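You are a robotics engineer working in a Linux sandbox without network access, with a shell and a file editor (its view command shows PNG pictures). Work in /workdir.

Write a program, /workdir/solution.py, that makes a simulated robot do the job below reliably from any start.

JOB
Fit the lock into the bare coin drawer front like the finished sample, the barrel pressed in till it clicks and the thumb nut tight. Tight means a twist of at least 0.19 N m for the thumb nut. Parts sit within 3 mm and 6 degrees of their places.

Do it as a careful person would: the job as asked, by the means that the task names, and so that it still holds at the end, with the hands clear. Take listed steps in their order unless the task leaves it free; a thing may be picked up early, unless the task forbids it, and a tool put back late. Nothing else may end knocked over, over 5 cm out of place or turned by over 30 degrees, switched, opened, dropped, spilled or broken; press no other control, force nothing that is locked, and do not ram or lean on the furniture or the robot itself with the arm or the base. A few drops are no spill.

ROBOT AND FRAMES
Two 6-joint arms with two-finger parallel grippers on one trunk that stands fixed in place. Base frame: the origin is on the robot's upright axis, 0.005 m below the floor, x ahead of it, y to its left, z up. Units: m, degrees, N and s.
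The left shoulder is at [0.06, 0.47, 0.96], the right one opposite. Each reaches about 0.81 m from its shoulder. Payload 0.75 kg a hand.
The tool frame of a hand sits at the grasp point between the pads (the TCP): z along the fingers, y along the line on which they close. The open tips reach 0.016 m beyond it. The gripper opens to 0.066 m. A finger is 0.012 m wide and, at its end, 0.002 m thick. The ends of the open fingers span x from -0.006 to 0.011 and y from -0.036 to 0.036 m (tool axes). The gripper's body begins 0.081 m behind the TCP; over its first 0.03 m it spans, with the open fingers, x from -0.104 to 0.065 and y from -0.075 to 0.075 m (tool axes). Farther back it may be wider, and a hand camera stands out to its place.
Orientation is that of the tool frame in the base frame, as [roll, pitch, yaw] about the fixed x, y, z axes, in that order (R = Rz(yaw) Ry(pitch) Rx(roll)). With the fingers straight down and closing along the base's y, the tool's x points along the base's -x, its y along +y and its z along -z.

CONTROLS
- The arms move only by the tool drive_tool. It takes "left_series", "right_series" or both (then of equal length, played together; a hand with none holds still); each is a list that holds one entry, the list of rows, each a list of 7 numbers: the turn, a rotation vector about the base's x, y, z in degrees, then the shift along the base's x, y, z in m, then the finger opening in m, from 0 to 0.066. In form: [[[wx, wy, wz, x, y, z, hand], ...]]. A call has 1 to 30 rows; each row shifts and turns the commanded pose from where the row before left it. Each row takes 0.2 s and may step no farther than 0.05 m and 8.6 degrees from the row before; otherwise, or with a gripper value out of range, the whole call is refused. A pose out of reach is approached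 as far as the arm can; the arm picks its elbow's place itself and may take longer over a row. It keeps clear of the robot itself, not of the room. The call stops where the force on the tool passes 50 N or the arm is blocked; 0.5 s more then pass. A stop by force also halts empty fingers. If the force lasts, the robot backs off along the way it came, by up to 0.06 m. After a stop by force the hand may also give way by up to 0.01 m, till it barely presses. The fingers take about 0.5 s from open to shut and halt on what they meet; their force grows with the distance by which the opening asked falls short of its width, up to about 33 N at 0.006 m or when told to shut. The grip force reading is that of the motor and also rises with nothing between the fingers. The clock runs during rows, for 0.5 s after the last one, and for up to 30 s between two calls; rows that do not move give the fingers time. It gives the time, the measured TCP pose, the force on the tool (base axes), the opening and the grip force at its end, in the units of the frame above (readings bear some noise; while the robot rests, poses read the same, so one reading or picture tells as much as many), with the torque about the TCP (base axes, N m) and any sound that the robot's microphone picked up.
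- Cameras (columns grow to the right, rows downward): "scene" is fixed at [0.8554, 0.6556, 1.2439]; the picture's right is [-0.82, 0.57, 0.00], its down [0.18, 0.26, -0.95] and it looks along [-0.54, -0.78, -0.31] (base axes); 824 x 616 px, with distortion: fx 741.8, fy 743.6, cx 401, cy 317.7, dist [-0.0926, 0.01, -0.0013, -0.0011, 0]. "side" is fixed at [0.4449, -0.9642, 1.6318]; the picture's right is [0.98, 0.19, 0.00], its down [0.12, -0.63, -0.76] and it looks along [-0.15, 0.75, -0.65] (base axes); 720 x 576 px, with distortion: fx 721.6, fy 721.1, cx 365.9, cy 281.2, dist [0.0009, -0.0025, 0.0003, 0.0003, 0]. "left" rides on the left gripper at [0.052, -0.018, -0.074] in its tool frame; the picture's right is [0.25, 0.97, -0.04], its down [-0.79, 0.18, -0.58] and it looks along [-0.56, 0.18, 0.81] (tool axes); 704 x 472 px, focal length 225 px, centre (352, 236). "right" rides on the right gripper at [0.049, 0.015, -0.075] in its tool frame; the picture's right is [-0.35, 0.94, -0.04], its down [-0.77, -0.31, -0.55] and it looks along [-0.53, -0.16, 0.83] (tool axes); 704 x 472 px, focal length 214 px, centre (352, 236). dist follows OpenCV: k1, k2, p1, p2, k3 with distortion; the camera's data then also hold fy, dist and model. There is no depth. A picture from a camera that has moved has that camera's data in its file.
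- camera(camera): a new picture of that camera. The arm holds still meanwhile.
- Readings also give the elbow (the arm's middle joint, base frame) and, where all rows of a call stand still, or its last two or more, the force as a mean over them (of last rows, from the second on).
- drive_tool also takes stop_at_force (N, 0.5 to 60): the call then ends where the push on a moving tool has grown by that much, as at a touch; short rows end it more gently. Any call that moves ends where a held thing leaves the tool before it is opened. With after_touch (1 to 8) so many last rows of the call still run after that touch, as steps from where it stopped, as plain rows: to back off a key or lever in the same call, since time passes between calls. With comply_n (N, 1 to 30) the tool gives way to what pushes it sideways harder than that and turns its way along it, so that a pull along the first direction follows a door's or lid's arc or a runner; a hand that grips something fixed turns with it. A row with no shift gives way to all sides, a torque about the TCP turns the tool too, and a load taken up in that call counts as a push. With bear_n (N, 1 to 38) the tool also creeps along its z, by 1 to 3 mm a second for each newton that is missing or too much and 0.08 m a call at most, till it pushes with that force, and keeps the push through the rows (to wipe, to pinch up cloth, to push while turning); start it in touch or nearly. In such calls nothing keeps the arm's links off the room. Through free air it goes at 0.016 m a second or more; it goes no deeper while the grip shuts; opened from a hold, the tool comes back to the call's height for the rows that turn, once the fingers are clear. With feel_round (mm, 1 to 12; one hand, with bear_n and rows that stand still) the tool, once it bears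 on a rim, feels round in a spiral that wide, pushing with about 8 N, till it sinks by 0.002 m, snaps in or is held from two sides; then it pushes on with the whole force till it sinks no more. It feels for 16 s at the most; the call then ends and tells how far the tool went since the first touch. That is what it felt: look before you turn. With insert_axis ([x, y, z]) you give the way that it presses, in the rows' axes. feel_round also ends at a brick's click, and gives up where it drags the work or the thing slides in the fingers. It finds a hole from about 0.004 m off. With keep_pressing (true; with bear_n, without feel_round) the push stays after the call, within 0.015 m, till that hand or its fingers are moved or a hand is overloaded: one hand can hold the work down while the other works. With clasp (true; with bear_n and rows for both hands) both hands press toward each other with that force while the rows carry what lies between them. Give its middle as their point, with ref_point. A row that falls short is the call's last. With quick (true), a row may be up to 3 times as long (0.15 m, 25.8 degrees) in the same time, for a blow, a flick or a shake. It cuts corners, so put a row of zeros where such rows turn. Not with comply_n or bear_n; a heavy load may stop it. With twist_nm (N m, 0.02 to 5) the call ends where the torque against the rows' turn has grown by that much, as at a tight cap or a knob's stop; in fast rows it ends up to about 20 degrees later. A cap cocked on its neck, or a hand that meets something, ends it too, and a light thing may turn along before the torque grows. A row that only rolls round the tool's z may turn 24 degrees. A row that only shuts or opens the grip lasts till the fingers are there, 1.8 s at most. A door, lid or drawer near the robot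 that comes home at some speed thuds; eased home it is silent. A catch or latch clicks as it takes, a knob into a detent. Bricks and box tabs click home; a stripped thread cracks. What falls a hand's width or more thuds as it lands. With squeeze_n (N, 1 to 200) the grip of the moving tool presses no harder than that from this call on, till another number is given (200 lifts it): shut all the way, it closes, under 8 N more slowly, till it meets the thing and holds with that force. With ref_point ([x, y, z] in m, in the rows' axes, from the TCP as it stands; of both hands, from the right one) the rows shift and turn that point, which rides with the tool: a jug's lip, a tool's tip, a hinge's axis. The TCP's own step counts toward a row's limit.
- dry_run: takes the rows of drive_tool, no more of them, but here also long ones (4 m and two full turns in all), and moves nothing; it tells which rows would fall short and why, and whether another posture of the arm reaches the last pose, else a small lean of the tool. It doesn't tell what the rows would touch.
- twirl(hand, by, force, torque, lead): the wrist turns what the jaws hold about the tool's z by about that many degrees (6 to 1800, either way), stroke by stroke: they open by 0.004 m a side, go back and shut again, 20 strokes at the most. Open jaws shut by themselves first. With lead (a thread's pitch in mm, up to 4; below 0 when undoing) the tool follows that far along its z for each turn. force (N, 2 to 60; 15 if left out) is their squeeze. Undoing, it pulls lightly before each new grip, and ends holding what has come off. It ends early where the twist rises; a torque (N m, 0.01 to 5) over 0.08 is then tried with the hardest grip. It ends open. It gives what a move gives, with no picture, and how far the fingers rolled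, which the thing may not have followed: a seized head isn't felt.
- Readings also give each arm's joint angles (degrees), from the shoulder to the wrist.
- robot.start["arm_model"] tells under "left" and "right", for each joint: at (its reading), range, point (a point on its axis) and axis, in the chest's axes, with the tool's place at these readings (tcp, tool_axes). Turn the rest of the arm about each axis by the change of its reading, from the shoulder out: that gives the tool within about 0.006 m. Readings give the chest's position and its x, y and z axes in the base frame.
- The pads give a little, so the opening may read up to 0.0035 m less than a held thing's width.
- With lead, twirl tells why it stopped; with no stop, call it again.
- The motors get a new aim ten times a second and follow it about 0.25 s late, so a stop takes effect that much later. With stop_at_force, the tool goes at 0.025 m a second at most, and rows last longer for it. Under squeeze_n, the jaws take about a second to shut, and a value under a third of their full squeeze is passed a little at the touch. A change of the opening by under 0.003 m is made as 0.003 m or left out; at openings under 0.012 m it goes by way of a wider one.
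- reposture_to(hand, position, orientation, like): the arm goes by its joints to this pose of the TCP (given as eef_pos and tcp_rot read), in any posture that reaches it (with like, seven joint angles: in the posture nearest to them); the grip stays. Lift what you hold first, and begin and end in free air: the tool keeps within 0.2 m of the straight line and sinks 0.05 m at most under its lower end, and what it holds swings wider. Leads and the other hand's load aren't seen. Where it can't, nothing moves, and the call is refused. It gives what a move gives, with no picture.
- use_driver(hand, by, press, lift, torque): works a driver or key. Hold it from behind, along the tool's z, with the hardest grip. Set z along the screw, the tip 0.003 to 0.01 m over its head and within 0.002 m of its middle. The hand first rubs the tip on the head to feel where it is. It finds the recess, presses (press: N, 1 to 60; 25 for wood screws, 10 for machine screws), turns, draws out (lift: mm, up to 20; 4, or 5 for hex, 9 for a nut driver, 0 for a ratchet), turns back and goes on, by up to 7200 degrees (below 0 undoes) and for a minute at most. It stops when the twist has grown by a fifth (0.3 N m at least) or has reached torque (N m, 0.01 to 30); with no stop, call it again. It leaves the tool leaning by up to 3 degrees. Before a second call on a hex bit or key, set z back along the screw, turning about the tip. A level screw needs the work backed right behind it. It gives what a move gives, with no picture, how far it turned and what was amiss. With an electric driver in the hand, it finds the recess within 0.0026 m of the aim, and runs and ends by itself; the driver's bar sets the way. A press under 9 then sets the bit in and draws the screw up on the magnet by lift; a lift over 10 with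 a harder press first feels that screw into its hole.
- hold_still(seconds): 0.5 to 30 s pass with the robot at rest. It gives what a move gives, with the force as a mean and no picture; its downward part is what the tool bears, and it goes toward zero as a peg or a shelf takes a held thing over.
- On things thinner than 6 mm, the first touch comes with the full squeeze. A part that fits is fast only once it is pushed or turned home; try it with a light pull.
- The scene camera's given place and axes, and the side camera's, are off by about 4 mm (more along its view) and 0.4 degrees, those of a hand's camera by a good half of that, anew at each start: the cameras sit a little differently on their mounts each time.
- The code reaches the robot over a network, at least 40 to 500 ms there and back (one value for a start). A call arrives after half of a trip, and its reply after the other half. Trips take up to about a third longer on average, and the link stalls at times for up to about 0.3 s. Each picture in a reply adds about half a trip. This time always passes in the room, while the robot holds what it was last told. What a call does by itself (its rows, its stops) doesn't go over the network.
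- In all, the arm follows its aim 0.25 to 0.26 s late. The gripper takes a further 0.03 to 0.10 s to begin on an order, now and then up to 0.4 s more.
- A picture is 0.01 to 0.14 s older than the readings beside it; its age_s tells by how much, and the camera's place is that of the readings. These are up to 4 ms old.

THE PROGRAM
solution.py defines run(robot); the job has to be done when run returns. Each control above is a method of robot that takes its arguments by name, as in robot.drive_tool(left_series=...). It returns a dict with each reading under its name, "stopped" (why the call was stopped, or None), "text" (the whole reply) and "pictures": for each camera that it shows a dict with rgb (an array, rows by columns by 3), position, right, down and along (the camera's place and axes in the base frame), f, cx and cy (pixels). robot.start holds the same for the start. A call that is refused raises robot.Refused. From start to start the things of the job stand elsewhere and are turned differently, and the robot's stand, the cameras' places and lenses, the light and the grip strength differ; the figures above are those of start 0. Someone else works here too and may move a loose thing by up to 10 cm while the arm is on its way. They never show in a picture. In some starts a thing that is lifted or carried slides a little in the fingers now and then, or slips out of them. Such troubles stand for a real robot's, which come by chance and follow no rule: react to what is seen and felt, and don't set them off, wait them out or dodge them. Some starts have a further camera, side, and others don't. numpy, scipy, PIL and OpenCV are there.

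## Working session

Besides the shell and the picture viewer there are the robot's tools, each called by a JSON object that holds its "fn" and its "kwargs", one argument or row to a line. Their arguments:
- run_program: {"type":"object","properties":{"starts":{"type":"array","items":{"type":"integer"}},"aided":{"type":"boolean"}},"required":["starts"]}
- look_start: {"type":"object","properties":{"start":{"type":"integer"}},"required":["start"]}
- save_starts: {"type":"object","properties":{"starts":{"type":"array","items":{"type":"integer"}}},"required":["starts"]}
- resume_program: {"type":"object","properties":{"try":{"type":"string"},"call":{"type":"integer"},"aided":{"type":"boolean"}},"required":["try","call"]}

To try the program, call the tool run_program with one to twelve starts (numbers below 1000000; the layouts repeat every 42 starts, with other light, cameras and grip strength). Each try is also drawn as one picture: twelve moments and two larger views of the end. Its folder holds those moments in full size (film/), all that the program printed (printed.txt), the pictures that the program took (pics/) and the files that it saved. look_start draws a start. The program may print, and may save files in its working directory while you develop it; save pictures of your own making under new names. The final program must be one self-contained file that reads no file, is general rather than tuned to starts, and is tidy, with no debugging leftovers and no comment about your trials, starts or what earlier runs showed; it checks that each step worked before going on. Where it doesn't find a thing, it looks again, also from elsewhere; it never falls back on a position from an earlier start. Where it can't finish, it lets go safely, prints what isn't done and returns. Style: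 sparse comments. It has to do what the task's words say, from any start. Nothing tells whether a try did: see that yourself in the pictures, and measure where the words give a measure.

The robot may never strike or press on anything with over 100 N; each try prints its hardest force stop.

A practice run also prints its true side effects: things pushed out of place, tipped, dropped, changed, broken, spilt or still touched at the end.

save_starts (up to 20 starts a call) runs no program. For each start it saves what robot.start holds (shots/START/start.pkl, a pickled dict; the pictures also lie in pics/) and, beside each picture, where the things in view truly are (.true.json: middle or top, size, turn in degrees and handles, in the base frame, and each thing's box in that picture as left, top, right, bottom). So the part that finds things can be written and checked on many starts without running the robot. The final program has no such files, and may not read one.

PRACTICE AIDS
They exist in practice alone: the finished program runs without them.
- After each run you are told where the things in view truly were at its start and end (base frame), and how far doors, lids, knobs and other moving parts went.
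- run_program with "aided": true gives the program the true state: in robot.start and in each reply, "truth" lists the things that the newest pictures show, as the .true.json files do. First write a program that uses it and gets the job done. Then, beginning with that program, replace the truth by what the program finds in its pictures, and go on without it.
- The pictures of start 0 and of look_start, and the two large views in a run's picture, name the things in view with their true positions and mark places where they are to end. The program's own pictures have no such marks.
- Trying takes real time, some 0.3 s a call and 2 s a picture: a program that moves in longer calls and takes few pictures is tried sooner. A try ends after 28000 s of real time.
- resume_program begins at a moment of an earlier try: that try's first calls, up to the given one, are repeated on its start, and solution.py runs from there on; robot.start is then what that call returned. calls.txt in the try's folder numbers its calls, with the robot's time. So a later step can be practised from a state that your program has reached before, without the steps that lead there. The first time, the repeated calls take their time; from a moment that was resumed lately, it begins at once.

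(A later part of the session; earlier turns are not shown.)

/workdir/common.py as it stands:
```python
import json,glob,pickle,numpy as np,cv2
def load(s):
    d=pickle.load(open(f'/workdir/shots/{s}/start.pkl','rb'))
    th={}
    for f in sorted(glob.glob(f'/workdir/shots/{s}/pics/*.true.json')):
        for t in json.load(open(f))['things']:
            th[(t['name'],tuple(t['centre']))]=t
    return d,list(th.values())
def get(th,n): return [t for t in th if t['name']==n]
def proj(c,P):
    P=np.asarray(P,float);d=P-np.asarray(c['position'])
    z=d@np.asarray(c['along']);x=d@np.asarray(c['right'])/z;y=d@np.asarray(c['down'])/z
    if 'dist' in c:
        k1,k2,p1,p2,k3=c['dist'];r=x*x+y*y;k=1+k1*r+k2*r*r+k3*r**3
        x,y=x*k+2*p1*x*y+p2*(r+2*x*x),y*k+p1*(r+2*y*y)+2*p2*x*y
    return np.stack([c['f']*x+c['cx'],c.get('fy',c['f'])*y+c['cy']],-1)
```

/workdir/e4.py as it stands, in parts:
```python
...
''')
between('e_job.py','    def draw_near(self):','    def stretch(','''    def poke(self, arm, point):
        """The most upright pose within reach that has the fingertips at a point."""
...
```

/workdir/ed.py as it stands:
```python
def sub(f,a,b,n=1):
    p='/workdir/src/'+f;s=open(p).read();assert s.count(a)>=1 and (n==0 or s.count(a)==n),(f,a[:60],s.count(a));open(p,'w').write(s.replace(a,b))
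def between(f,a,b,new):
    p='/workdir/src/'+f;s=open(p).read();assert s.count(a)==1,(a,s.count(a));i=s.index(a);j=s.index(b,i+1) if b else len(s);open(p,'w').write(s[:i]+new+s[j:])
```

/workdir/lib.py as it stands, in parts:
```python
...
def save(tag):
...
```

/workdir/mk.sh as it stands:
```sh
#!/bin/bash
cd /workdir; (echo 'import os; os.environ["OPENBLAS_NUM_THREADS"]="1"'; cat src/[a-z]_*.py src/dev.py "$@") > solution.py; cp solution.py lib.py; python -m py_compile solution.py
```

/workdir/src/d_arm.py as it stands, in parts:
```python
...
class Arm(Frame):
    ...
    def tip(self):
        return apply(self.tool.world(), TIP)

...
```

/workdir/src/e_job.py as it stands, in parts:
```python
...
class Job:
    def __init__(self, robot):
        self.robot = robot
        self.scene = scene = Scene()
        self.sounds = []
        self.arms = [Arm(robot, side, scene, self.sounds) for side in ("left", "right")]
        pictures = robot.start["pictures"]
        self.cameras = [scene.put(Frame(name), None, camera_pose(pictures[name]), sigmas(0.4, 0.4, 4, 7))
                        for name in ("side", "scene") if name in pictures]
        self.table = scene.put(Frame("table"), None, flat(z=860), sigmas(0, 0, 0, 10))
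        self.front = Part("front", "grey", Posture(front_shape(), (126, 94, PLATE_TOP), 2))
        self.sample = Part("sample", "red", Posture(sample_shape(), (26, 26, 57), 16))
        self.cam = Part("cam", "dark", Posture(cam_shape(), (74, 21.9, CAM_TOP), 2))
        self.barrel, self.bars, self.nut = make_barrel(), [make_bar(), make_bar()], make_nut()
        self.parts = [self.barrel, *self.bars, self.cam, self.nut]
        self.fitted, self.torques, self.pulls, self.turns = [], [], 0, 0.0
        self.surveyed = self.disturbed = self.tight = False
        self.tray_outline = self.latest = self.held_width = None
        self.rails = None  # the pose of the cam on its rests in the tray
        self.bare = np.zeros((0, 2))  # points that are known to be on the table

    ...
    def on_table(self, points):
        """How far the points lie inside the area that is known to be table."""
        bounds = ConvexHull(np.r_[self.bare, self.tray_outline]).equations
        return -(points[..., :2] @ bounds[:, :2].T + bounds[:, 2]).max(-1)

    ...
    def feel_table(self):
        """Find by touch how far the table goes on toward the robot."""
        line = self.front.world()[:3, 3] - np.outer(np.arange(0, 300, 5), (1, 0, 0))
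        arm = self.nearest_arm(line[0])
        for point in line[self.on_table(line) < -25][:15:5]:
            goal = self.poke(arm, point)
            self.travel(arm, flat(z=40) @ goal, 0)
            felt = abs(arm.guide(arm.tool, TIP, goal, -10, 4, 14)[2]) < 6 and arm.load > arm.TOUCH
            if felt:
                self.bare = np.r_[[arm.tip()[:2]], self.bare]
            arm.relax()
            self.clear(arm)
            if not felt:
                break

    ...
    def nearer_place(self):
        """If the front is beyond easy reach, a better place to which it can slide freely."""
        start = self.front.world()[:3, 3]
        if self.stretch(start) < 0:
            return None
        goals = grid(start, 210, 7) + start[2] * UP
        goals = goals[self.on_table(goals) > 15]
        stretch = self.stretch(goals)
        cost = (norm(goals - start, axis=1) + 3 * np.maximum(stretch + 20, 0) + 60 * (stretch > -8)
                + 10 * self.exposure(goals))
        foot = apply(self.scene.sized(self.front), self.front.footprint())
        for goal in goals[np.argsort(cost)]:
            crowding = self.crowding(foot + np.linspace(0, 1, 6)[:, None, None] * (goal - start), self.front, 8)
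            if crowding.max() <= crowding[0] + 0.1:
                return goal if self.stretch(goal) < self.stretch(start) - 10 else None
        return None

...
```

```bash
cd /workdir; cat src/d_arm.py; cat src/dev.py; cat fake.py
```

```text
# ---------------------------------------------------------------- arms

class Arm(Frame):
    """One arm. As a frame it is the tool pose from the joint readings plus their estimated offsets."""

    JOINTS = [0, 1, 3, 4, 5, 6]
    REACH = 592.0  # shoulder to wrist, a little short of stretched out
    WRIST_RANGE = np.array([118, 170]) * DEG
    TOUCH = 7.0  # N, more than friction explains
    STIFFNESS = np.array([43, 265, 227, 10, 37, 10]) * 1e3  # N mm per radian
    SLACK = sigmas(0.35, 0.3, 0.7, 0.7)

    def __init__(self, robot, side, scene, sounds):
        super().__init__(side)
        self.robot, self.scene, self.sounds = robot, scene, sounds
        start, model = robot.start, robot.start["arm_model"][side]
        self.zero = np.radians(model["at"])[self.JOINTS]
        self.points = (np.array(model["point"])[self.JOINTS] + start["chest position"]) * 1000
        axes = np.array(model["axis"])[self.JOINTS]
        self.axes = axes / norm(axes, axis=1)[:, None]
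        self.shoulder = self.points[1]
        self.home = self.aim = self.tool_reading(start)
        self.wrist = apply(inv(self.home), self.points[4])
        self.joints, self.offsets = self.zero, np.zeros(6)
        self.opening, self.parked = 66.0, False
        scene.put(self, None, self.home, np.diag([0.7, 0.8, 1.2, 2, 2.5, 2.5]) * DEG)
        self.tool = scene.put(Frame(side + " fingers"), self, np.eye(4), self.SLACK)
        mount = inv(self.home) @ camera_pose(start["pictures"][side])
        self.camera = scene.put(Frame(side), self.tool, mount, sigmas(0.25, 0.25, 2, 3))
        self.update(start)

    def forward(self, joints):
        """The tool pose and the twist of each joint about the base's origin."""
        T, twists = np.eye(4), np.zeros((2, 6, 3))
        for i, (axis, point, angle) in enumerate(zip(self.axes, self.points, joints - self.zero)):
            twists[:, i] = T[:3, :3] @ axis, apply(T, point)
            R = rot(axis * angle)
            T = T @ pose(R, point - R @ point)
        return T @ self.home, np.c_[twists[0], np.cross(twists[1], twists[0])].T

    def inverse(self, goal, joints=None):
        if joints is None:
            out, home = ((apply(T, self.wrist) - self.shoulder)[:2] for T in (goal, self.home))
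            swing = np.arctan2(cross2(home, out), home @ out) * self.axes[0, 2]
            joints = np.array([self.zero[0] + swing, 0.5, 1.1, 0, 1.5, self.roll(goal)])
        weight = np.array([200, 200, 200, 1, 1, 1])
        for _ in range(50):
            T, twists = self.forward(joints)
            rest = inv(T) @ goal
            error = np.r_[rotvec(rest[:3, :3]), rest[:3, 3]] * weight
            if norm(error) < 0.02:
                break
            J = adjoint(inv(T)) @ twists * weight[:, None]
            step = np.linalg.solve(J.T @ J + 4 * np.eye(6), J.T @ error)
            joints = joints + step * min(1, 0.3 / abs(step).max())
        return joints

    def wrist_vector(self, poses):
        return poses[..., :3, :3] @ self.wrist + poses[..., :3, 3] - self.shoulder

    def roll(self, poses):
        """The last joint's angle, roughly: zero with the camera toward the shoulder."""
        back = -self.wrist_vector(poses) * (1, 1, 0)
        x, y = ((back * poses[..., :3, i]).sum(-1) for i in (0, 1))
        return np.arctan2(-y, x) * np.sign(self.axes[5] @ self.home[:3, 2])

    def within_reach(self, T):
        out = self.wrist_vector(T)
        excess = norm(out[:2]) - np.sqrt(max((self.REACH + 6) ** 2 - out[2] ** 2, 1))
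        return flat(*(-max(excess, 0) * out[:2] / norm(out[:2]))) @ T

    def twists(self):
        return self.joint_twists

    def correct(self, change):
        self.offsets = self.offsets + change
        self.local, self.joint_twists = self.forward(self.joints + self.offsets)

    def tool_reading(self, reply):
        R = Rotation.from_euler("xyz", reply[self.name + "_tcp_rot"], degrees=True).as_matrix()
        return pose(R, np.array(reply[self.name + "_eef_pos"]) * 1000)

    def update(self, reply):
        self.reading = self.tool_reading(reply)
        self.width = reply[self.name + "_width"] * 1000
        # Joint friction shows mostly as a force along the arm, so take the part across it.
        out = self.wrist_vector(self.reading)[:2]
        self.load = np.r_[-0.2 * out / norm(out), 1] @ reply[self.name + "_contact_force"]
        self.torque = -self.reading[:3, 2] @ reply[self.name + "_moment"]
        self.sounds += [word.strip(",.") for line in reply["text"].splitlines()
                        if line.startswith("heard") for word in line.split()]
        joints = self.inverse(self.reading, np.radians(reply[self.name + "_joint angles"])[self.JOINTS])
        self.scene.fade(self.tool, 0.95 * np.exp(-3 * norm(joints - self.joints)), self.SLACK)
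        self.scene.loosen(self, np.eye(6) * 0.1 * DEG * np.sqrt(norm(joints - self.joints)))
        self.joints = joints
        self.correct(0)
        self.tool.shape = finger_shape(self.width)

    def drive(self, aims, opening=None, **options):
        """Play a list of commanded poses, one row each or more where the step is long."""
        if opening is not None:
            self.opening = float(np.clip(opening, 0, 66))
        rows = []
        for aim in aims:
            turn = rotvec(aim[:3, :3] @ self.aim[:3, :3].T) / DEG
            shift = (aim[:3, 3] - self.aim[:3, 3]) / 1000
            n = int(max(norm(turn) / 8.4, norm(shift) / 0.048)) + 1
            rows += [np.r_[turn / n, shift / n, self.opening / 1000].tolist()] * n
            self.aim = aim
        for i in range(0, len(rows), 30):
            reply = self.robot.drive_tool(**{self.name + "_series": [rows[i:i + 30]]}, **options)
            self.update(reply)
            if reply["stopped"] or "at its end" in reply["text"]:
                self.aim = self.reading
                return reply["stopped"] or "a joint is at its end"
            if "out of reach" in reply["text"] and norm(self.aim - self.reading) > 25:
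                self.aim = self.reading
        return None

    def grip(self, opening):
        self.drive([self.aim] * 2, opening)

    def as_read(self, goal):
        """What the arm reads when its tool is truly at goal."""
        joints = self.inverse(self.within_reach(goal @ inv(self.tool.local)))
        return self.forward(joints - self.offsets)[0]

    def recall(self, low, high, share=0.0):
        """The command cannot be read back: in free air, pull its record toward the measured pose."""
        lag = self.aim[:3, 3] - self.reading[:3, 3]
        lean = rotvec(self.reading[:3, :3] @ self.aim[:3, :3].T)
        lag = np.r_[lag[:2] * (1 - share), np.clip(lag[2], low, high)]
        self.aim = pose(rot(share * lean) @ self.aim[:3, :3], self.reading[:3, 3] + lag)

    def move(self, goal, opening=None, step=35):
        """A straight move through free air that ends up to about a centimetre too high."""
        self.parked = False
        target = self.as_read(goal)
        for _ in range(3):
            begin = self.aim[:3, 3]
            way = target[:3, 3] - self.reading[:3, 3]
            end = self.within_reach(flat(z=6 if way[2] < -norm(way[:2]) else 13) @ target)
            first, last = self.inverse(self.aim, self.joints), self.inverse(end)
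            last[4:] = np.clip(last[4:], -self.WRIST_RANGE, self.WRIST_RANGE)
            turn = max(abs(last - first).max(), norm(rotvec(end[:3, :3] @ self.aim[:3, :3].T)))
            n = int(max(norm(way) / step, turn / (7 * DEG))) + 1
            path = [pose(self.forward(first + (last - first) * s)[0][:3, :3],
                         begin + (end[:3, 3] - begin) * s)
                    for s in np.cumsum([0.5] + [1] * (n - 1) + [0.35, 0.15]) / n]
            if self.drive([self.within_reach(T) for T in path], opening):
                return False
            if abs(self.load) > self.TOUCH + 2:
                break
            self.recall(-6, 15, 0.5)
            if self.reading[2, 3] > target[2, 3] - 6:
                break
        return True

    def rise(self, height, opening=None):
        return self.move(flat(z=height) @ self.tool.world(), opening, step=14)

    def nudge(self, shift, turn=np.zeros(3), about=None):
        """A small shift, and turn about a point. The command never strays far sideways."""
        lever = np.zeros(3) if about is None else self.tool.world()[:3, 3] - about
        step = shift + rot(turn) @ lever - lever
        lag = (self.aim - self.reading)[:2, 3]
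        step[:2] -= lag * max(1 - 7 / (norm(lag) + 1e-9), 0)
        lean = rotvec(self.aim[:3, :3] @ self.reading[:3, :3].T)
        turn = turn - lean * max(1 - 1.5 * DEG / (norm(lean) + 1e-9), 0)
        n = int(norm(step) / 5) + 1
        return self.drive([pose(rot(turn * s) @ self.aim[:3, :3], self.aim[:3, 3] + step * s)
                           for s in np.arange(1, n + 1) / n])

    def give(self, joints, point):
        """How far the joints yield for each newton that presses down at the point."""
        return self.forward(joints)[1].T @ np.r_[np.cross(UP, point), -UP] / self.STIFFNESS

    def press(self, more):
        """Add to the downward push without adding a sideways one."""
        joints = self.inverse(self.aim, self.joints)
        step = more * self.give(self.joints, apply(self.reading, TIP))
        n = int(abs(more) / 3) + 1
        return self.drive([self.forward(joints + step * (i + 1) / n)[0] for i in range(n)])

    def bear(self, force):
        for _ in range(5):
            if abs(force - self.load) < 3 or self.press(np.clip(force - self.load, -9, 9)):
                break

    def relax(self):
        first, last = self.inverse(self.aim, self.joints), self.inverse(flat(z=1) @ self.reading, self.joints)
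        n = int(abs(self.load) / 8) + 1
        self.drive([self.forward(first + (last - first) * min((i + 1) / n, 1))[0] for i in range(n + 1)])

    def guide(self, frame, point, goal, height, tolerance, steps=12, overshoot=99):
        """Steer a point of the tool or its load over the goal and down to a height above it.

        Ends early at a touch. Gives the point's offset from the goal.
        """
        for step in range(steps + 1):
            here = apply(frame.world(), point)
            offset = here - apply(goal, point)
            turn = rotvec(goal[:3, :3] @ frame.world()[:3, :3].T)
            miss, drop = norm(offset[:2]), offset[2] - height
            aligned = miss < tolerance and norm(turn) < 2 * DEG * tolerance
            if step == steps or (step and self.load > self.TOUCH) or (aligned and -overshoot < drop < 1):
                return offset
            if drop > 11:
                drop -= 8
            elif drop <= -overshoot:
                drop = -4
            else:
                drop = np.clip(drop, 1.5, 3) if drop >= 1 and miss < 2.5 * tolerance - 0.5 else 0
            if self.nudge(np.r_[-offset[:2] * (0.7 if miss < 4 else 0.9), -drop], 0.8 * turn, here):
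                return apply(frame.world(), point) - apply(goal, point)
            if apply(frame.world(), point)[2] < here[2] - 2 and 0 < self.load < 4.5:
                self.recall(-4, 4)

    def drag(self, goal):
        """Draw the fingertips to a goal while they bear lightly on what is under them, and lift them."""
        for _ in range(40):
            rest = (goal - self.tip())[:2]
            if norm(rest) < 5 or norm((self.aim - self.reading)[:2, 3]) > 35:
                break
            step = flat(*rest * min(0.7, 8 / norm(rest)), np.clip(0.6 * (self.load - 7), -3, 3))
            if self.drive([step @ self.aim]):
                break
        self.relax()
        self.rise(40)

    def tip(self):
        return apply(self.tool.world(), TIP)

    def effort(self, poses):
        """How awkward it is to work at these tool poses; 1000 or more is impossible."""
        out = self.wrist_vector(poses) + 20 * UP
        reach = norm(out, axis=-1)
        tilt = np.arccos(np.clip(-poses[..., 2, 2], -1, 1))
        bend = np.arccos((out * poses[..., :3, 2]).sum(-1) / reach) - np.arccos(ramp(reach, 0, 612))
        roll = abs(self.roll(poses))
        beyond = (reach > self.REACH) | (bend > self.WRIST_RANGE[0]) | (roll > 162 * DEG) | (tilt > 44 * DEG)
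        return ((tilt / (18 * DEG)) ** 2 + 3 * ramp(reach, 565, self.REACH) ** 2
                + 0.1 * roll + 3 * ramp(roll, 145 * DEG, 162 * DEG) ** 2 + 1000 * beyond)


class Wrench:
    """Turns a gripped nut clockwise about the vertical, pressing on it and steering it over a point."""

    def __init__(self, arm, nut, over):
        self.arm, self.over, self.start = arm, over, arm.tool.world()
        self.middle = apply(inv(self.start), nut) * (1, 0, 1)
        self.angle, self.push, self.shift, self.stopped = 0.0, 8.0, np.zeros(3), None
        arm.bear(self.push)
        self.lag = arm.inverse(arm.aim, arm.joints) - self.joints(0)

    def joints(self, angle):
        axis = apply(self.start, self.middle)
        T = self.arm.as_read(flat(*axis + self.shift, -angle) @ flat(*-axis) @ self.start)
        joints = self.arm.inverse(T)
        return joints + self.push * self.arm.give(joints, apply(T, self.middle))

    def miss(self):
        return (self.over - apply(self.arm.tool.world(), self.middle)) * (1, 1, 0)

    def turn(self, step, force):
        arm = self.arm
        self.push += np.clip(0.5 * (force - arm.load), -6, 6)
        self.shift = np.clip(self.shift + 0.6 * self.miss(), -7, 7)
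        angles = self.angle + np.linspace(0, step, int(abs(step) / (8.1 * DEG)) + 2)[1:]
        self.angle = angles[-1]
        self.stopped = self.stopped or arm.drive([arm.forward(self.joints(a) + self.lag)[0] for a in angles])

    def centre(self):
        for _ in range(6):
            if norm(self.miss()) > 0.7:
                self.turn(0, 10)


# ================================================================ DEV ONLY
import pickle, os, time, sys, traceback
np.set_printoptions(precision=1, suppress=True, linewidth=220, floatmode="fixed")
cv2.setNumThreads(1)
DEV = dict(n=0, job=None, log=None, truth={}, calls=0, max=2200, wall=6000, t0=time.time())
def log(*a):
    if DEV["log"] is None: DEV["log"] = open("log.txt", "w", buffering=1)
    print("#%d" % DEV["n"], *a, file=DEV["log"])
class Spy:
    def __init__(s, robot): s.r = robot; s.start = robot.start; s.Refused = robot.Refused
    def __getstate__(s): return {}
    def __getattr__(s, name):
        if name.startswith("__") or name == "r": raise AttributeError(name)
        def call(**kw):
            DEV["calls"] += 1
            if DEV["calls"] > DEV["max"] or time.time() - DEV["t0"] > DEV["wall"]: raise SystemExit("watchdog")
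            if name == "camera" or DEV.get("dirty"): save("after")
            DEV["dirty"] = name == "camera"
            r = getattr(s.r, name)(**kw); DEV["n"] += 1; DEV["last"] = r
            if r.get("truth"):
                DEV["truth"] = r["truth"]
                if name == "camera": pickle.dump((DEV["n"], [t for t in r["truth"] if "lock" in t["name"] or "nut" in t["name"] or "front" in t["name"] or "parts tray" in t["name"]]), open("truth.pkl", "ab"))
            if name == "camera":
                c = dict(r["pictures"][kw["camera"]]); c["rgb"] = cv2.imencode(".png", c["rgb"], [cv2.IMWRITE_PNG_COMPRESSION, 0])[1]; pickle.dump((kw["camera"], c), open("ck/%03d.pic" % DEV["n"], "wb"))
            elif name != "dry_run":
                h = kw.get("hand") or ("left" if "left_series" in kw else "right")
                extra = [l for l in r["text"].split("\n") if not l.startswith(("left_", "right_", "clock", "chest", "left joints", "right joints", "stops so far"))]
                with open("dump.pkl", "ab") as f: pickle.dump((DEV["n"], h, [a for a in DEV["job"].arms if a.name == h][0].aim, kw, {k: v for k, v in r.items() if k.startswith(h) or k in ("stopped", "clock")}, extra), f)
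                fs = [f.name for f in traceback.extract_stack()[-5:-1] if f.name not in ("drive", "g")][-2:]
                log("   ", "/".join(fs), "t%.0f" % r["clock"], np.array(r[h + "_eef_pos"]) * 1000, "lag", [a for a in DEV["job"].arms if a.name == h][0].aim[:3, 3] - np.array(r[h + "_eef_pos"]) * 1000, "F", np.array(r[h + "_contact_force"]), "M", r[h + "_moment"][2], "w%.1f" % (r[h + "_width"] * 1000), "g%.0f" % r[h + "_gripper_force"], *(["!!", r["stopped"], extra] if extra or r["stopped"] else []))
            return r
        return call
def save(tag):
    if DEV["job"] is not None:
        os.makedirs("ck", exist_ok=True)
        import gzip, io
        class P(pickle.Pickler):
            def persistent_id(s, o):
                if isinstance(o, type) and o.__name__ in GLOBALS and GLOBALS[o.__name__] is o and o.__name__ not in ("Rotation",): return o.__name__
                if isinstance(o, View): return "None"
        with gzip.open("ck/%03d.pkl" % DEV["n"], "wb", 1) as f: P(f).dump(DEV["job"])
def restore(path):
    import gzip
    class U(pickle.Unpickler):
        def persistent_load(s, n): return GLOBALS.get(n)
    return U(gzip.open(path)).load()
def resumed(robot, run, n):
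    job = restore("/workdir/runs/%s/ck/%03d.pkl" % (run, n)); spy = Spy(robot); job.robot = spy
    for a in job.arms: a.robot = spy
    DEV.update(job=job, n=n); return job
_observe, _match = Scene.observe, Scene.match
def _mat(self, *a):
    f = _match(self, *a); DEV.setdefault("scores", []).append(f.score); return f
def _obs(self, view, frame, *more, **kw):
    DEV["scores"] = []; a = inv(view.camera.world()) @ frame.world(); s = _observe(self, view, frame, *more, **kw)
    d = inv(a) @ inv(view.camera.world()) @ frame.world()
    log("      see", view.camera.name, frame.name, "/".join("%.2f" % x for x in DEV["scores"]), *(["d", rotvec(d[:3, :3]) / DEG, d[:3, 3], "k%.3f" % self.scale] if s else ["--"]))
    return s
Scene.observe, Scene.match = _obs, _mat
def rel(job, p):
    T = inv(job.front.world()) @ p.world(); return np.r_[T[:3, 3]/job.scene.scale, rotvec((flat(yaw=-heading(T))@T)[:3, :3])[:2]/DEG, heading(T)/DEG]
def true_of(p):
    ts = [t for t in DEV["truth"] if t["name"] == dict(front="bare coin drawer front", barrel="lock barrel", bar="locking bar", cam="lock cam", nut="thumb nut").get(p.name)]
    if not ts: return "none"
    t = min(ts, key=lambda t: norm(np.array(t["centre"]) * 1000 - p.world()[:3, 3]))
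    return "%.0f,%.0f,%.0f y%.0f t%.0f" % (t["centre"][0] * 1000, t["centre"][1] * 1000, t["foot_top_z"][0] * 1000, t["yaw"], t["tilt"])
_pin = Scene.pin_shows
def _p(self, *a):
    r = _pin(self, *a)
    if traceback.extract_stack()[-2].name == "in_place" or traceback.extract_stack()[-3].name == "check_direction": log("   pin", traceback.extract_stack()[-3].name, "%.2f edge %.2f" % (r, a[2].score))
    return r
Scene.pin_shows = _p
def _wrap(name):
    f = getattr(Job, name, None)
    def g(self, *a, **k):
        t = time.process_time(); ps = [x for x in a if isinstance(x, Part)]; names = [x.name for x in a if isinstance(x, Frame)]
        if name != "look": log(">>", name, *names)
        r = f(self, *a, **k); p = ps[0] if ps else None
        if name == "look":
            for p in ps:
                if p is not self.front and p.parent and self.front.parent and norm(rel(self, p)[:2]) < 70: log("rel", p.name, rel(self, p))
            if DEV["truth"] and self.nut in self.fitted and self.front in ps: log("TRUE", *["%s %s %.0f" % (t["name"][-6:], np.array(t["centre"]) * 1000, t["yaw"]) for t in DEV["truth"] if t["name"] in ("thumb nut", "bare coin drawer front")], *["%s %.0f/%.0f" % (t["name"][5:], t["yaw"], t["tilt"]) for t in DEV["truth"] if t["name"] in ("lock cam", "lock barrel")])
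        else: log("<<", name, *names, r if isinstance(r, (bool, str, np.bool_)) else "", *([p.world()[:3, 3], "%.0f" % (heading(p.world())/DEG)] if p and p.parent else []), *(["rel", rel(self, p)] if p and p.parent is self.front else []), *(["TIPPED%d" % [q is p.posture for q in p.postures].index(True)] if p and p.tipped else []), *(["PROP%.0f" % (np.arccos(min(p.world()[2, 2], 1)) / DEG)] if p and p.propped else []), *(["TRUE", true_of(p)] if name == "search" and DEV["truth"] else []), *(["turns %.2f" % self.turns, self.tight] if name == "stroke" else [rel(self, self.nut), "turns %.2f" % self.turns] if name == "upright" else [self.front.world()[:2, 3], "%.0f" % self.stretch(self.front.world()[:3, 3])] if name == "draw_near" else []), "cpu %.1f" % (time.process_time()-t))
        return r
    if f: setattr(Job, name, g)
for _n in "survey find search inspect lay_flat check_whole pick set_down insert look plan stroke draw_near press_shoulders check_fitted upright withdraw".split(): _wrap(_n)
_Job = Job.__init__
def _init(self, robot):
    _Job(self, robot if isinstance(robot, Spy) else Spy(robot)); DEV["job"] = self
Job.__init__ = _init
GLOBALS = globals()
"""offline smoke test: ideal arms, no vision. fake.py starts..."""
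import os;os.environ['OPENBLAS_NUM_THREADS']='1'
import glob,sys,time,traceback
exec(compile(''.join(open(f).read() for f in sorted(glob.glob('/workdir/src/[a-z]_*.py'))),'src','exec'))
from common import load,get
from ks import scale
class Fake:
    class Refused(Exception): pass
    def __init__(s,n):
        s.start,s.th=load(n);s.n=0;s.turn=0;s.ev=[];s.held={}
        rng=np.random.default_rng();J=float(os.environ.get('J',0))/1000;d=rng.normal(size=2)*J
        for t in s.th or []: t['centre'][:2]=t['centre'][:2]+d+rng.normal(size=2)*J/2
        if s.th: s.edge=np.mean([get(s.th,k)[0]['centre'][0] for k in ('green parts tray','lock sample')])*1000-140
    def bind(s,job):
        s.job=job;s.cmd={a.name:a.reading.copy() for a in job.arms};s.q={a.name:a.joints for a in job.arms}
    def camera(s,camera): return {'pictures':{camera:None}}
    def drive_tool(s,**kw):
        s.n+=1;assert s.n<3000;j=s.job;h='left' if 'left_series' in kw else 'right';a=j.arms[h=='right'];k=j.scene.scale;text=''
        rows=kw[h+'_series'][0];assert 0<len(rows)<=30
        for r in rows:
            assert norm(r[:3])<=8.6 and norm(r[3:6])<=.05 and 0<=r[6]<=.066
            T=s.cmd[h]=pose(rot(np.radians(r[:3]))@s.cmd[h][:3,:3],s.cmd[h][:3,3]+np.array(r[3:6])*1000);q=s.q[h]=a.inverse(T,s.q[h])
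            if abs(q[5])>175*DEG or q[4]>126*DEG or norm(a.forward(q)[0]-T)>2: s.ev.append('LIMIT%d@'%(5 if abs(q[5])>175*DEG else 4 if q[4]>126*DEG else 2)+traceback.extract_stack()[-4].name)
            if s.held.get(h) is j.nut and j.nut in j.fitted: s.turn-=r[2]
        w=r[6]*1000;p=min([p for p in j.parts if p.parent],key=lambda p:norm(apply(p.world(),p.size[2]*UP/2)-apply(T,TIP)),default=j.front)
        if j.nut in j.fitted: p=j.nut
        s.held[h]=p if w<5 and (norm(p.world()[:3,3]-apply(T,TIP))<25 or s.held.get(h)) else None
        for p in j.parts:
            if p.parent is a.tool and w<5: s.held[h]=p
        p=s.held[h];pen=(j.table.local[2,3]-apply(T,TIP)[2])*(apply(T,TIP)[0]>s.edge)
        if p:
            w=p.size[1]*k-1.3;o=(T@p.local)[:3,3]
            if p.parent is a.tool: pen=(j.seats(p)[0][2,3] if (abs(apply(inv(j.front.world()),o)[:2])<(50,40)).all() else j.table.local[2,3])-o[2]
            else: pen=a.reading[2,3]-T[2,3]
        pen=max(pen,0);T=a.reading if p and pen>0 and a.load>0 and not(p is j.nut and p in j.fitted and abs(r[2])>1) else flat(z=pen)@T;q=a.inverse(T,q)
        if pen>30: text='heard: snap'
        return {h+'_eef_pos':T[:3,3]/1000,h+'_tcp_rot':Rotation.from_matrix(T[:3,:3]).as_euler('xyz',degrees=True),h+'_width':w/1000,h+'_contact_force':[0,0,.65*pen],h+'_moment':[0,0,np.clip((s.turn-2200)*.008,0,.6)*(p is j.nut)],h+'_joint angles':np.insert(q,2,0)/DEG,'stopped':None,'text':text}
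View.__init__=lambda s,p,c:setattr(s,'camera',c)
Scene.observe=lambda *a,**k:True
Scene.match=lambda *a,**k:Fit(0.5)
Scene.pin_shows=lambda *a:0.6
def find(s,views,p,*a,**k):
    if p.parent: return True
    t=get(s.robot.th,dict(front='bare coin drawer front',barrel='lock barrel',bar='locking bar',cam='lock cam',nut='thumb nut',sample='lock sample')[p.name])[p is s.bars[1]]
    s.scene.put(p,s.table,flat(*np.array(t['centre'][:2])*1000,t['foot_top_z'][0]*1000-s.table.local[2,3],(t['yaw']+90*(p is s.cam))*DEG),SLID);return True
def find_tray(s,views):
    t=get(s.robot.th,'green parts tray')[0];s.tray_outline=apply(flat(*np.array(t['centre'][:2])*1000,0,t['yaw']*DEG),np.c_[rect(*np.array(t['size'][:2])*1000),np.zeros(4)])[:,:2];return True
Job.find,Job.find_tray=find,find_tray
def wrap(n):
    f=getattr(Job,n)
    def g(s,*a,**k):
        r=f(s,*a,**k)
        if n in('stroke','draw_near'): s.robot.ev.append('~' if n=='stroke' else 'D%s%.0f e%.0f'%(s.front.local[:2,3].round(),s.stretch(s.front.local[:3,3]),s.front.local[0,3]-s.robot.edge));return r
        arm=a[0];t='%.0f'%(np.arccos(-arm.reading[2,2]*.999999)/DEG)
        s.robot.ev.append(arm.name[0].upper()+n[0]+(t if t!='0' else '')+('e%.0f'%(a[1].world()[0,3]-s.robot.edge) if n=='set_down' else '') if n!='stroke' else '~');return r
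    setattr(Job,n,g)
for n in('pick','set_down','insert','stroke','draw_near'): wrap(n)
for n in map(int,sys.argv[1:]):
    r=Fake(n)
    if not r.th: continue
    init=Job.__init__
    def i2(s,robot): init(s,robot);s.scene.scale=np.mean(scale(n));s.table.local[2,3]=get(r.th,'green parts tray')[0]['foot_top_z'][0]*1000;r.bind(s)
    Job.__init__=i2;t=time.process_time();run(r);Job.__init__=init
    import itertools
    print(n,r.n,'%.0fs'%(time.process_time()-t),*[k+('x%d'%c if c>1 else '') for k,c in ((k,len(list(g))) for k,g in itertools.groupby(r.ev))])
```

```bash
cd /workdir; cat > e5.py <<'E'
from ed import *
sub('e_job.py','self.bare = np.r_[[arm.tip()[:2]], self.bare]','self.bare = np.r_[[arm.tip()[:2] + (22, 0)], self.bare]')
sub('e_job.py','goals = goals[self.on_table(goals) > 15]','goals = goals[self.on_table(goals) > -3]')
sub('e_job.py','# points that are known to be on the table','# points that are known to be well on the table')
E
python e5.py; ./mk.sh; nproc; for s in "0 5 7" "8 13 15" "20 21 23" "35 1 6"; do (timeout 550 python fake.py $s 2>&1 | grep -v "^The lock" | tail -5) & done; wait
```

```text
2
35 478 4s D[413. -68.]-20 e79 Rp Ri Rp Ri Rp Ri Rp Ri Rp Ri ~x8
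1 560 6s Rp12 Rs12e102 Lp6 Li6 Rp12 Rs12e90 Lp Li Rp Rse90 Lp18 Li18 Rp12 Rs12e90 Lp Li Rp Rse90 Lp12 Li12 ~x8
6 557 6s Rp6 Rs6e123 Lp12 Li12 Rp6 Rs6e135 Lp12 Li12 Lp24 Ls24e135 Lp Li Rp Rse147 Lp18 Li18 Rp7 Rs7e123 Lp12 Li12 ~x8
0 555 6s D[435.  84.]-16 e92 Rp12 Rs12e75 Lp12 Li12 Rp24 Ri24 Rp12 Rs12e51 Lp6 Li6 Rp Rse99 Lp30 Li30 Rp30 Ri30 ~x8
5 572 6s D[465. 116.]-17 e115 Rp18 Rs18e89 Lp12 Li12 Rp12 Rs12e65 Lp12 Li12 Rp20 Rs20e77 Lp12 Li12 Rp12 Rs12e77 Lp12 Li12 Rp6 Rs6e77 Lp12 Li12 ~x8
7 488 5s D[357.  20.]-16 e79 Rp6 Ri6 Rp6 Ri6 Rp12 Ri12 Rp7 Ri7 Rp12 Ri12 ~x8
8 573 6s D[440.  91.]-18 e113 Rp12 Rs12e95 Lp12 Li12 Rp7 Rs7e83 Lp12 Li12 Rp6 Rs6e83 Lp12 Li12 Rp7 Rs7e95 Lp18 Li18 Rp7 Rs7e95 Lp12 Li12 ~x8
13 601 6s D[451. 103.]-18 e107 Rp12 Rs12e74 Lp12 Li12 Rp12 Rs12e74 Lp12 Li12 Rp12 Rs12e62 Lp12 Li12 Rp12 Rs12e74 Lp12 Li12 Rp6 Rs6e74 Lp12 Li12 ~x8
15 529 5s D[433.  49.]8 e51 LIMIT2@draw_nearx22 LIMIT2@dragx3 D[390. -36.]-10 e8 Rp Ri Rp Ri Rp6 Ri6 Rp Ri Rp Ri ~x8
20 557 6s D[429.  67.]-9 e58 Rp6 Rs6e67 Lp18 Li18 Rp24 Ri24 Rp6 Rs6e55 Lp18 Li18 Rp7 Rs7e55 Lp18 Li18 Rp30 Ri30 ~x8
21 573 6s D[427.  81.]-21 e108 Rp6 Rs6e87 Lp12 Li12 Rp Rse75 Lp12 Li12 Rp6 Rs6e75 Lp12 Li12 Rp6 Rs6e75 Lp12 Li12 Rp6 Rs6e87 Lp12 Li12 ~x8
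23 600 6s D[422.  73.]-18 e102 Rp7 Rs7e82 Lp12 Li12 Rp6 Rs6e82 Lp12 Li12 Rp6 Rs6e82 Lp12 Li12 Rp Rse70 Lp12 Li12 Rp6 Rs6e82 Lp12 Li12 ~x8
```

```bash
cd /workdir; ls runs/031_start57 runs/031_start57/film; ls shots/15/pics; python - <<'E'
from common import load,get
import numpy as np
for n in (15,):
    s,th=load(n)
    for t in th: print(t['name'],np.round(np.array(t['centre'])*1000),np.round(np.array(t['size'])*1000),round(t['yaw']))
E
grep -n "draw_near" runs/031_start57/log.txt | grep "<<"
```

```text
runs/031_start57:
calls.txt
ck
dump.pkl
film
film.png
log.txt
pics
printed.txt
solution.py
truth.pkl

runs/031_start57/film:
00_0s.png
01_30s.png
02_54s.png
03_74s.png
04_99s.png
05_124s.png
06_147s.png
07_182s.png
08_228s.png
09_288s.png
10_360s.png
11_426s.png
000_left.json
000_left.png
000_left.true.json
000_right.json
000_right.png
000_right.true.json
000_scene.json
000_scene.png
000_scene.true.json
000_side.json
000_side.png
000_side.true.json
bare coin drawer front [529. -20. 859.] [117.  87.  16.] -117
locking bar [ 476. -175.  865.] [72. 11. 19.] -74
locking bar [ 538. -189.  865.] [72. 11. 19.] 82
lock cam [ 499. -327.  866.] [20. 69.  6.] 84
lock barrel [ 520. -264.  874.] [19. 19. 37.] 89
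thumb nut [ 475. -248.  862.] [25. 25. 13.] -136
green parts tray [ 514. -247.  858.] [253. 166.  14.] -100
lock sample [530. 170. 877.] [148. 130.  52.] -103
laundry token [ 670. -231.  856.] [25. 25.  2.] 89
laundry token [ 672. -179.  856.] [25. 25.  2.] 95
60:#32 << draw_near  [472.2 -41.0] 40 cpu 1.2
```

```bash
cd /workdir; python - <<'E'
from PIL import Image
a=Image.open('shots/15/pics/000_side.png');b=Image.open('runs/031_start57/film/11_426s.png')
print(a.size,b.size)
b=b.resize((int(b.width*a.height/b.height),a.height))
c=Image.new('RGB',(a.width+b.width,a.height));c.paste(a,(0,0));c.paste(b,(a.width,0));c.save('tmp/a.png')
E
python -c "
import json;print(json.load(open('/workdir/shots/15/pics/000_side.json')))"
```

```text
(720, 576) (640, 400)
{'position': [0.7659, -0.395, 1.6706], 'right': [0.7355, 0.6776, 0.0], 'down': [0.5688, -0.6174, -0.5433], 'along': [-0.3681, 0.3996, -0.8395], 'f': 673.4, 'cx': 343.1, 'cy': 276.5, 'fy': 674.5, 'dist': [0.0239, -0.0126, 0.0008, 0.0003, 0], 'model': 'radial', 'age_s': 0.018}
```

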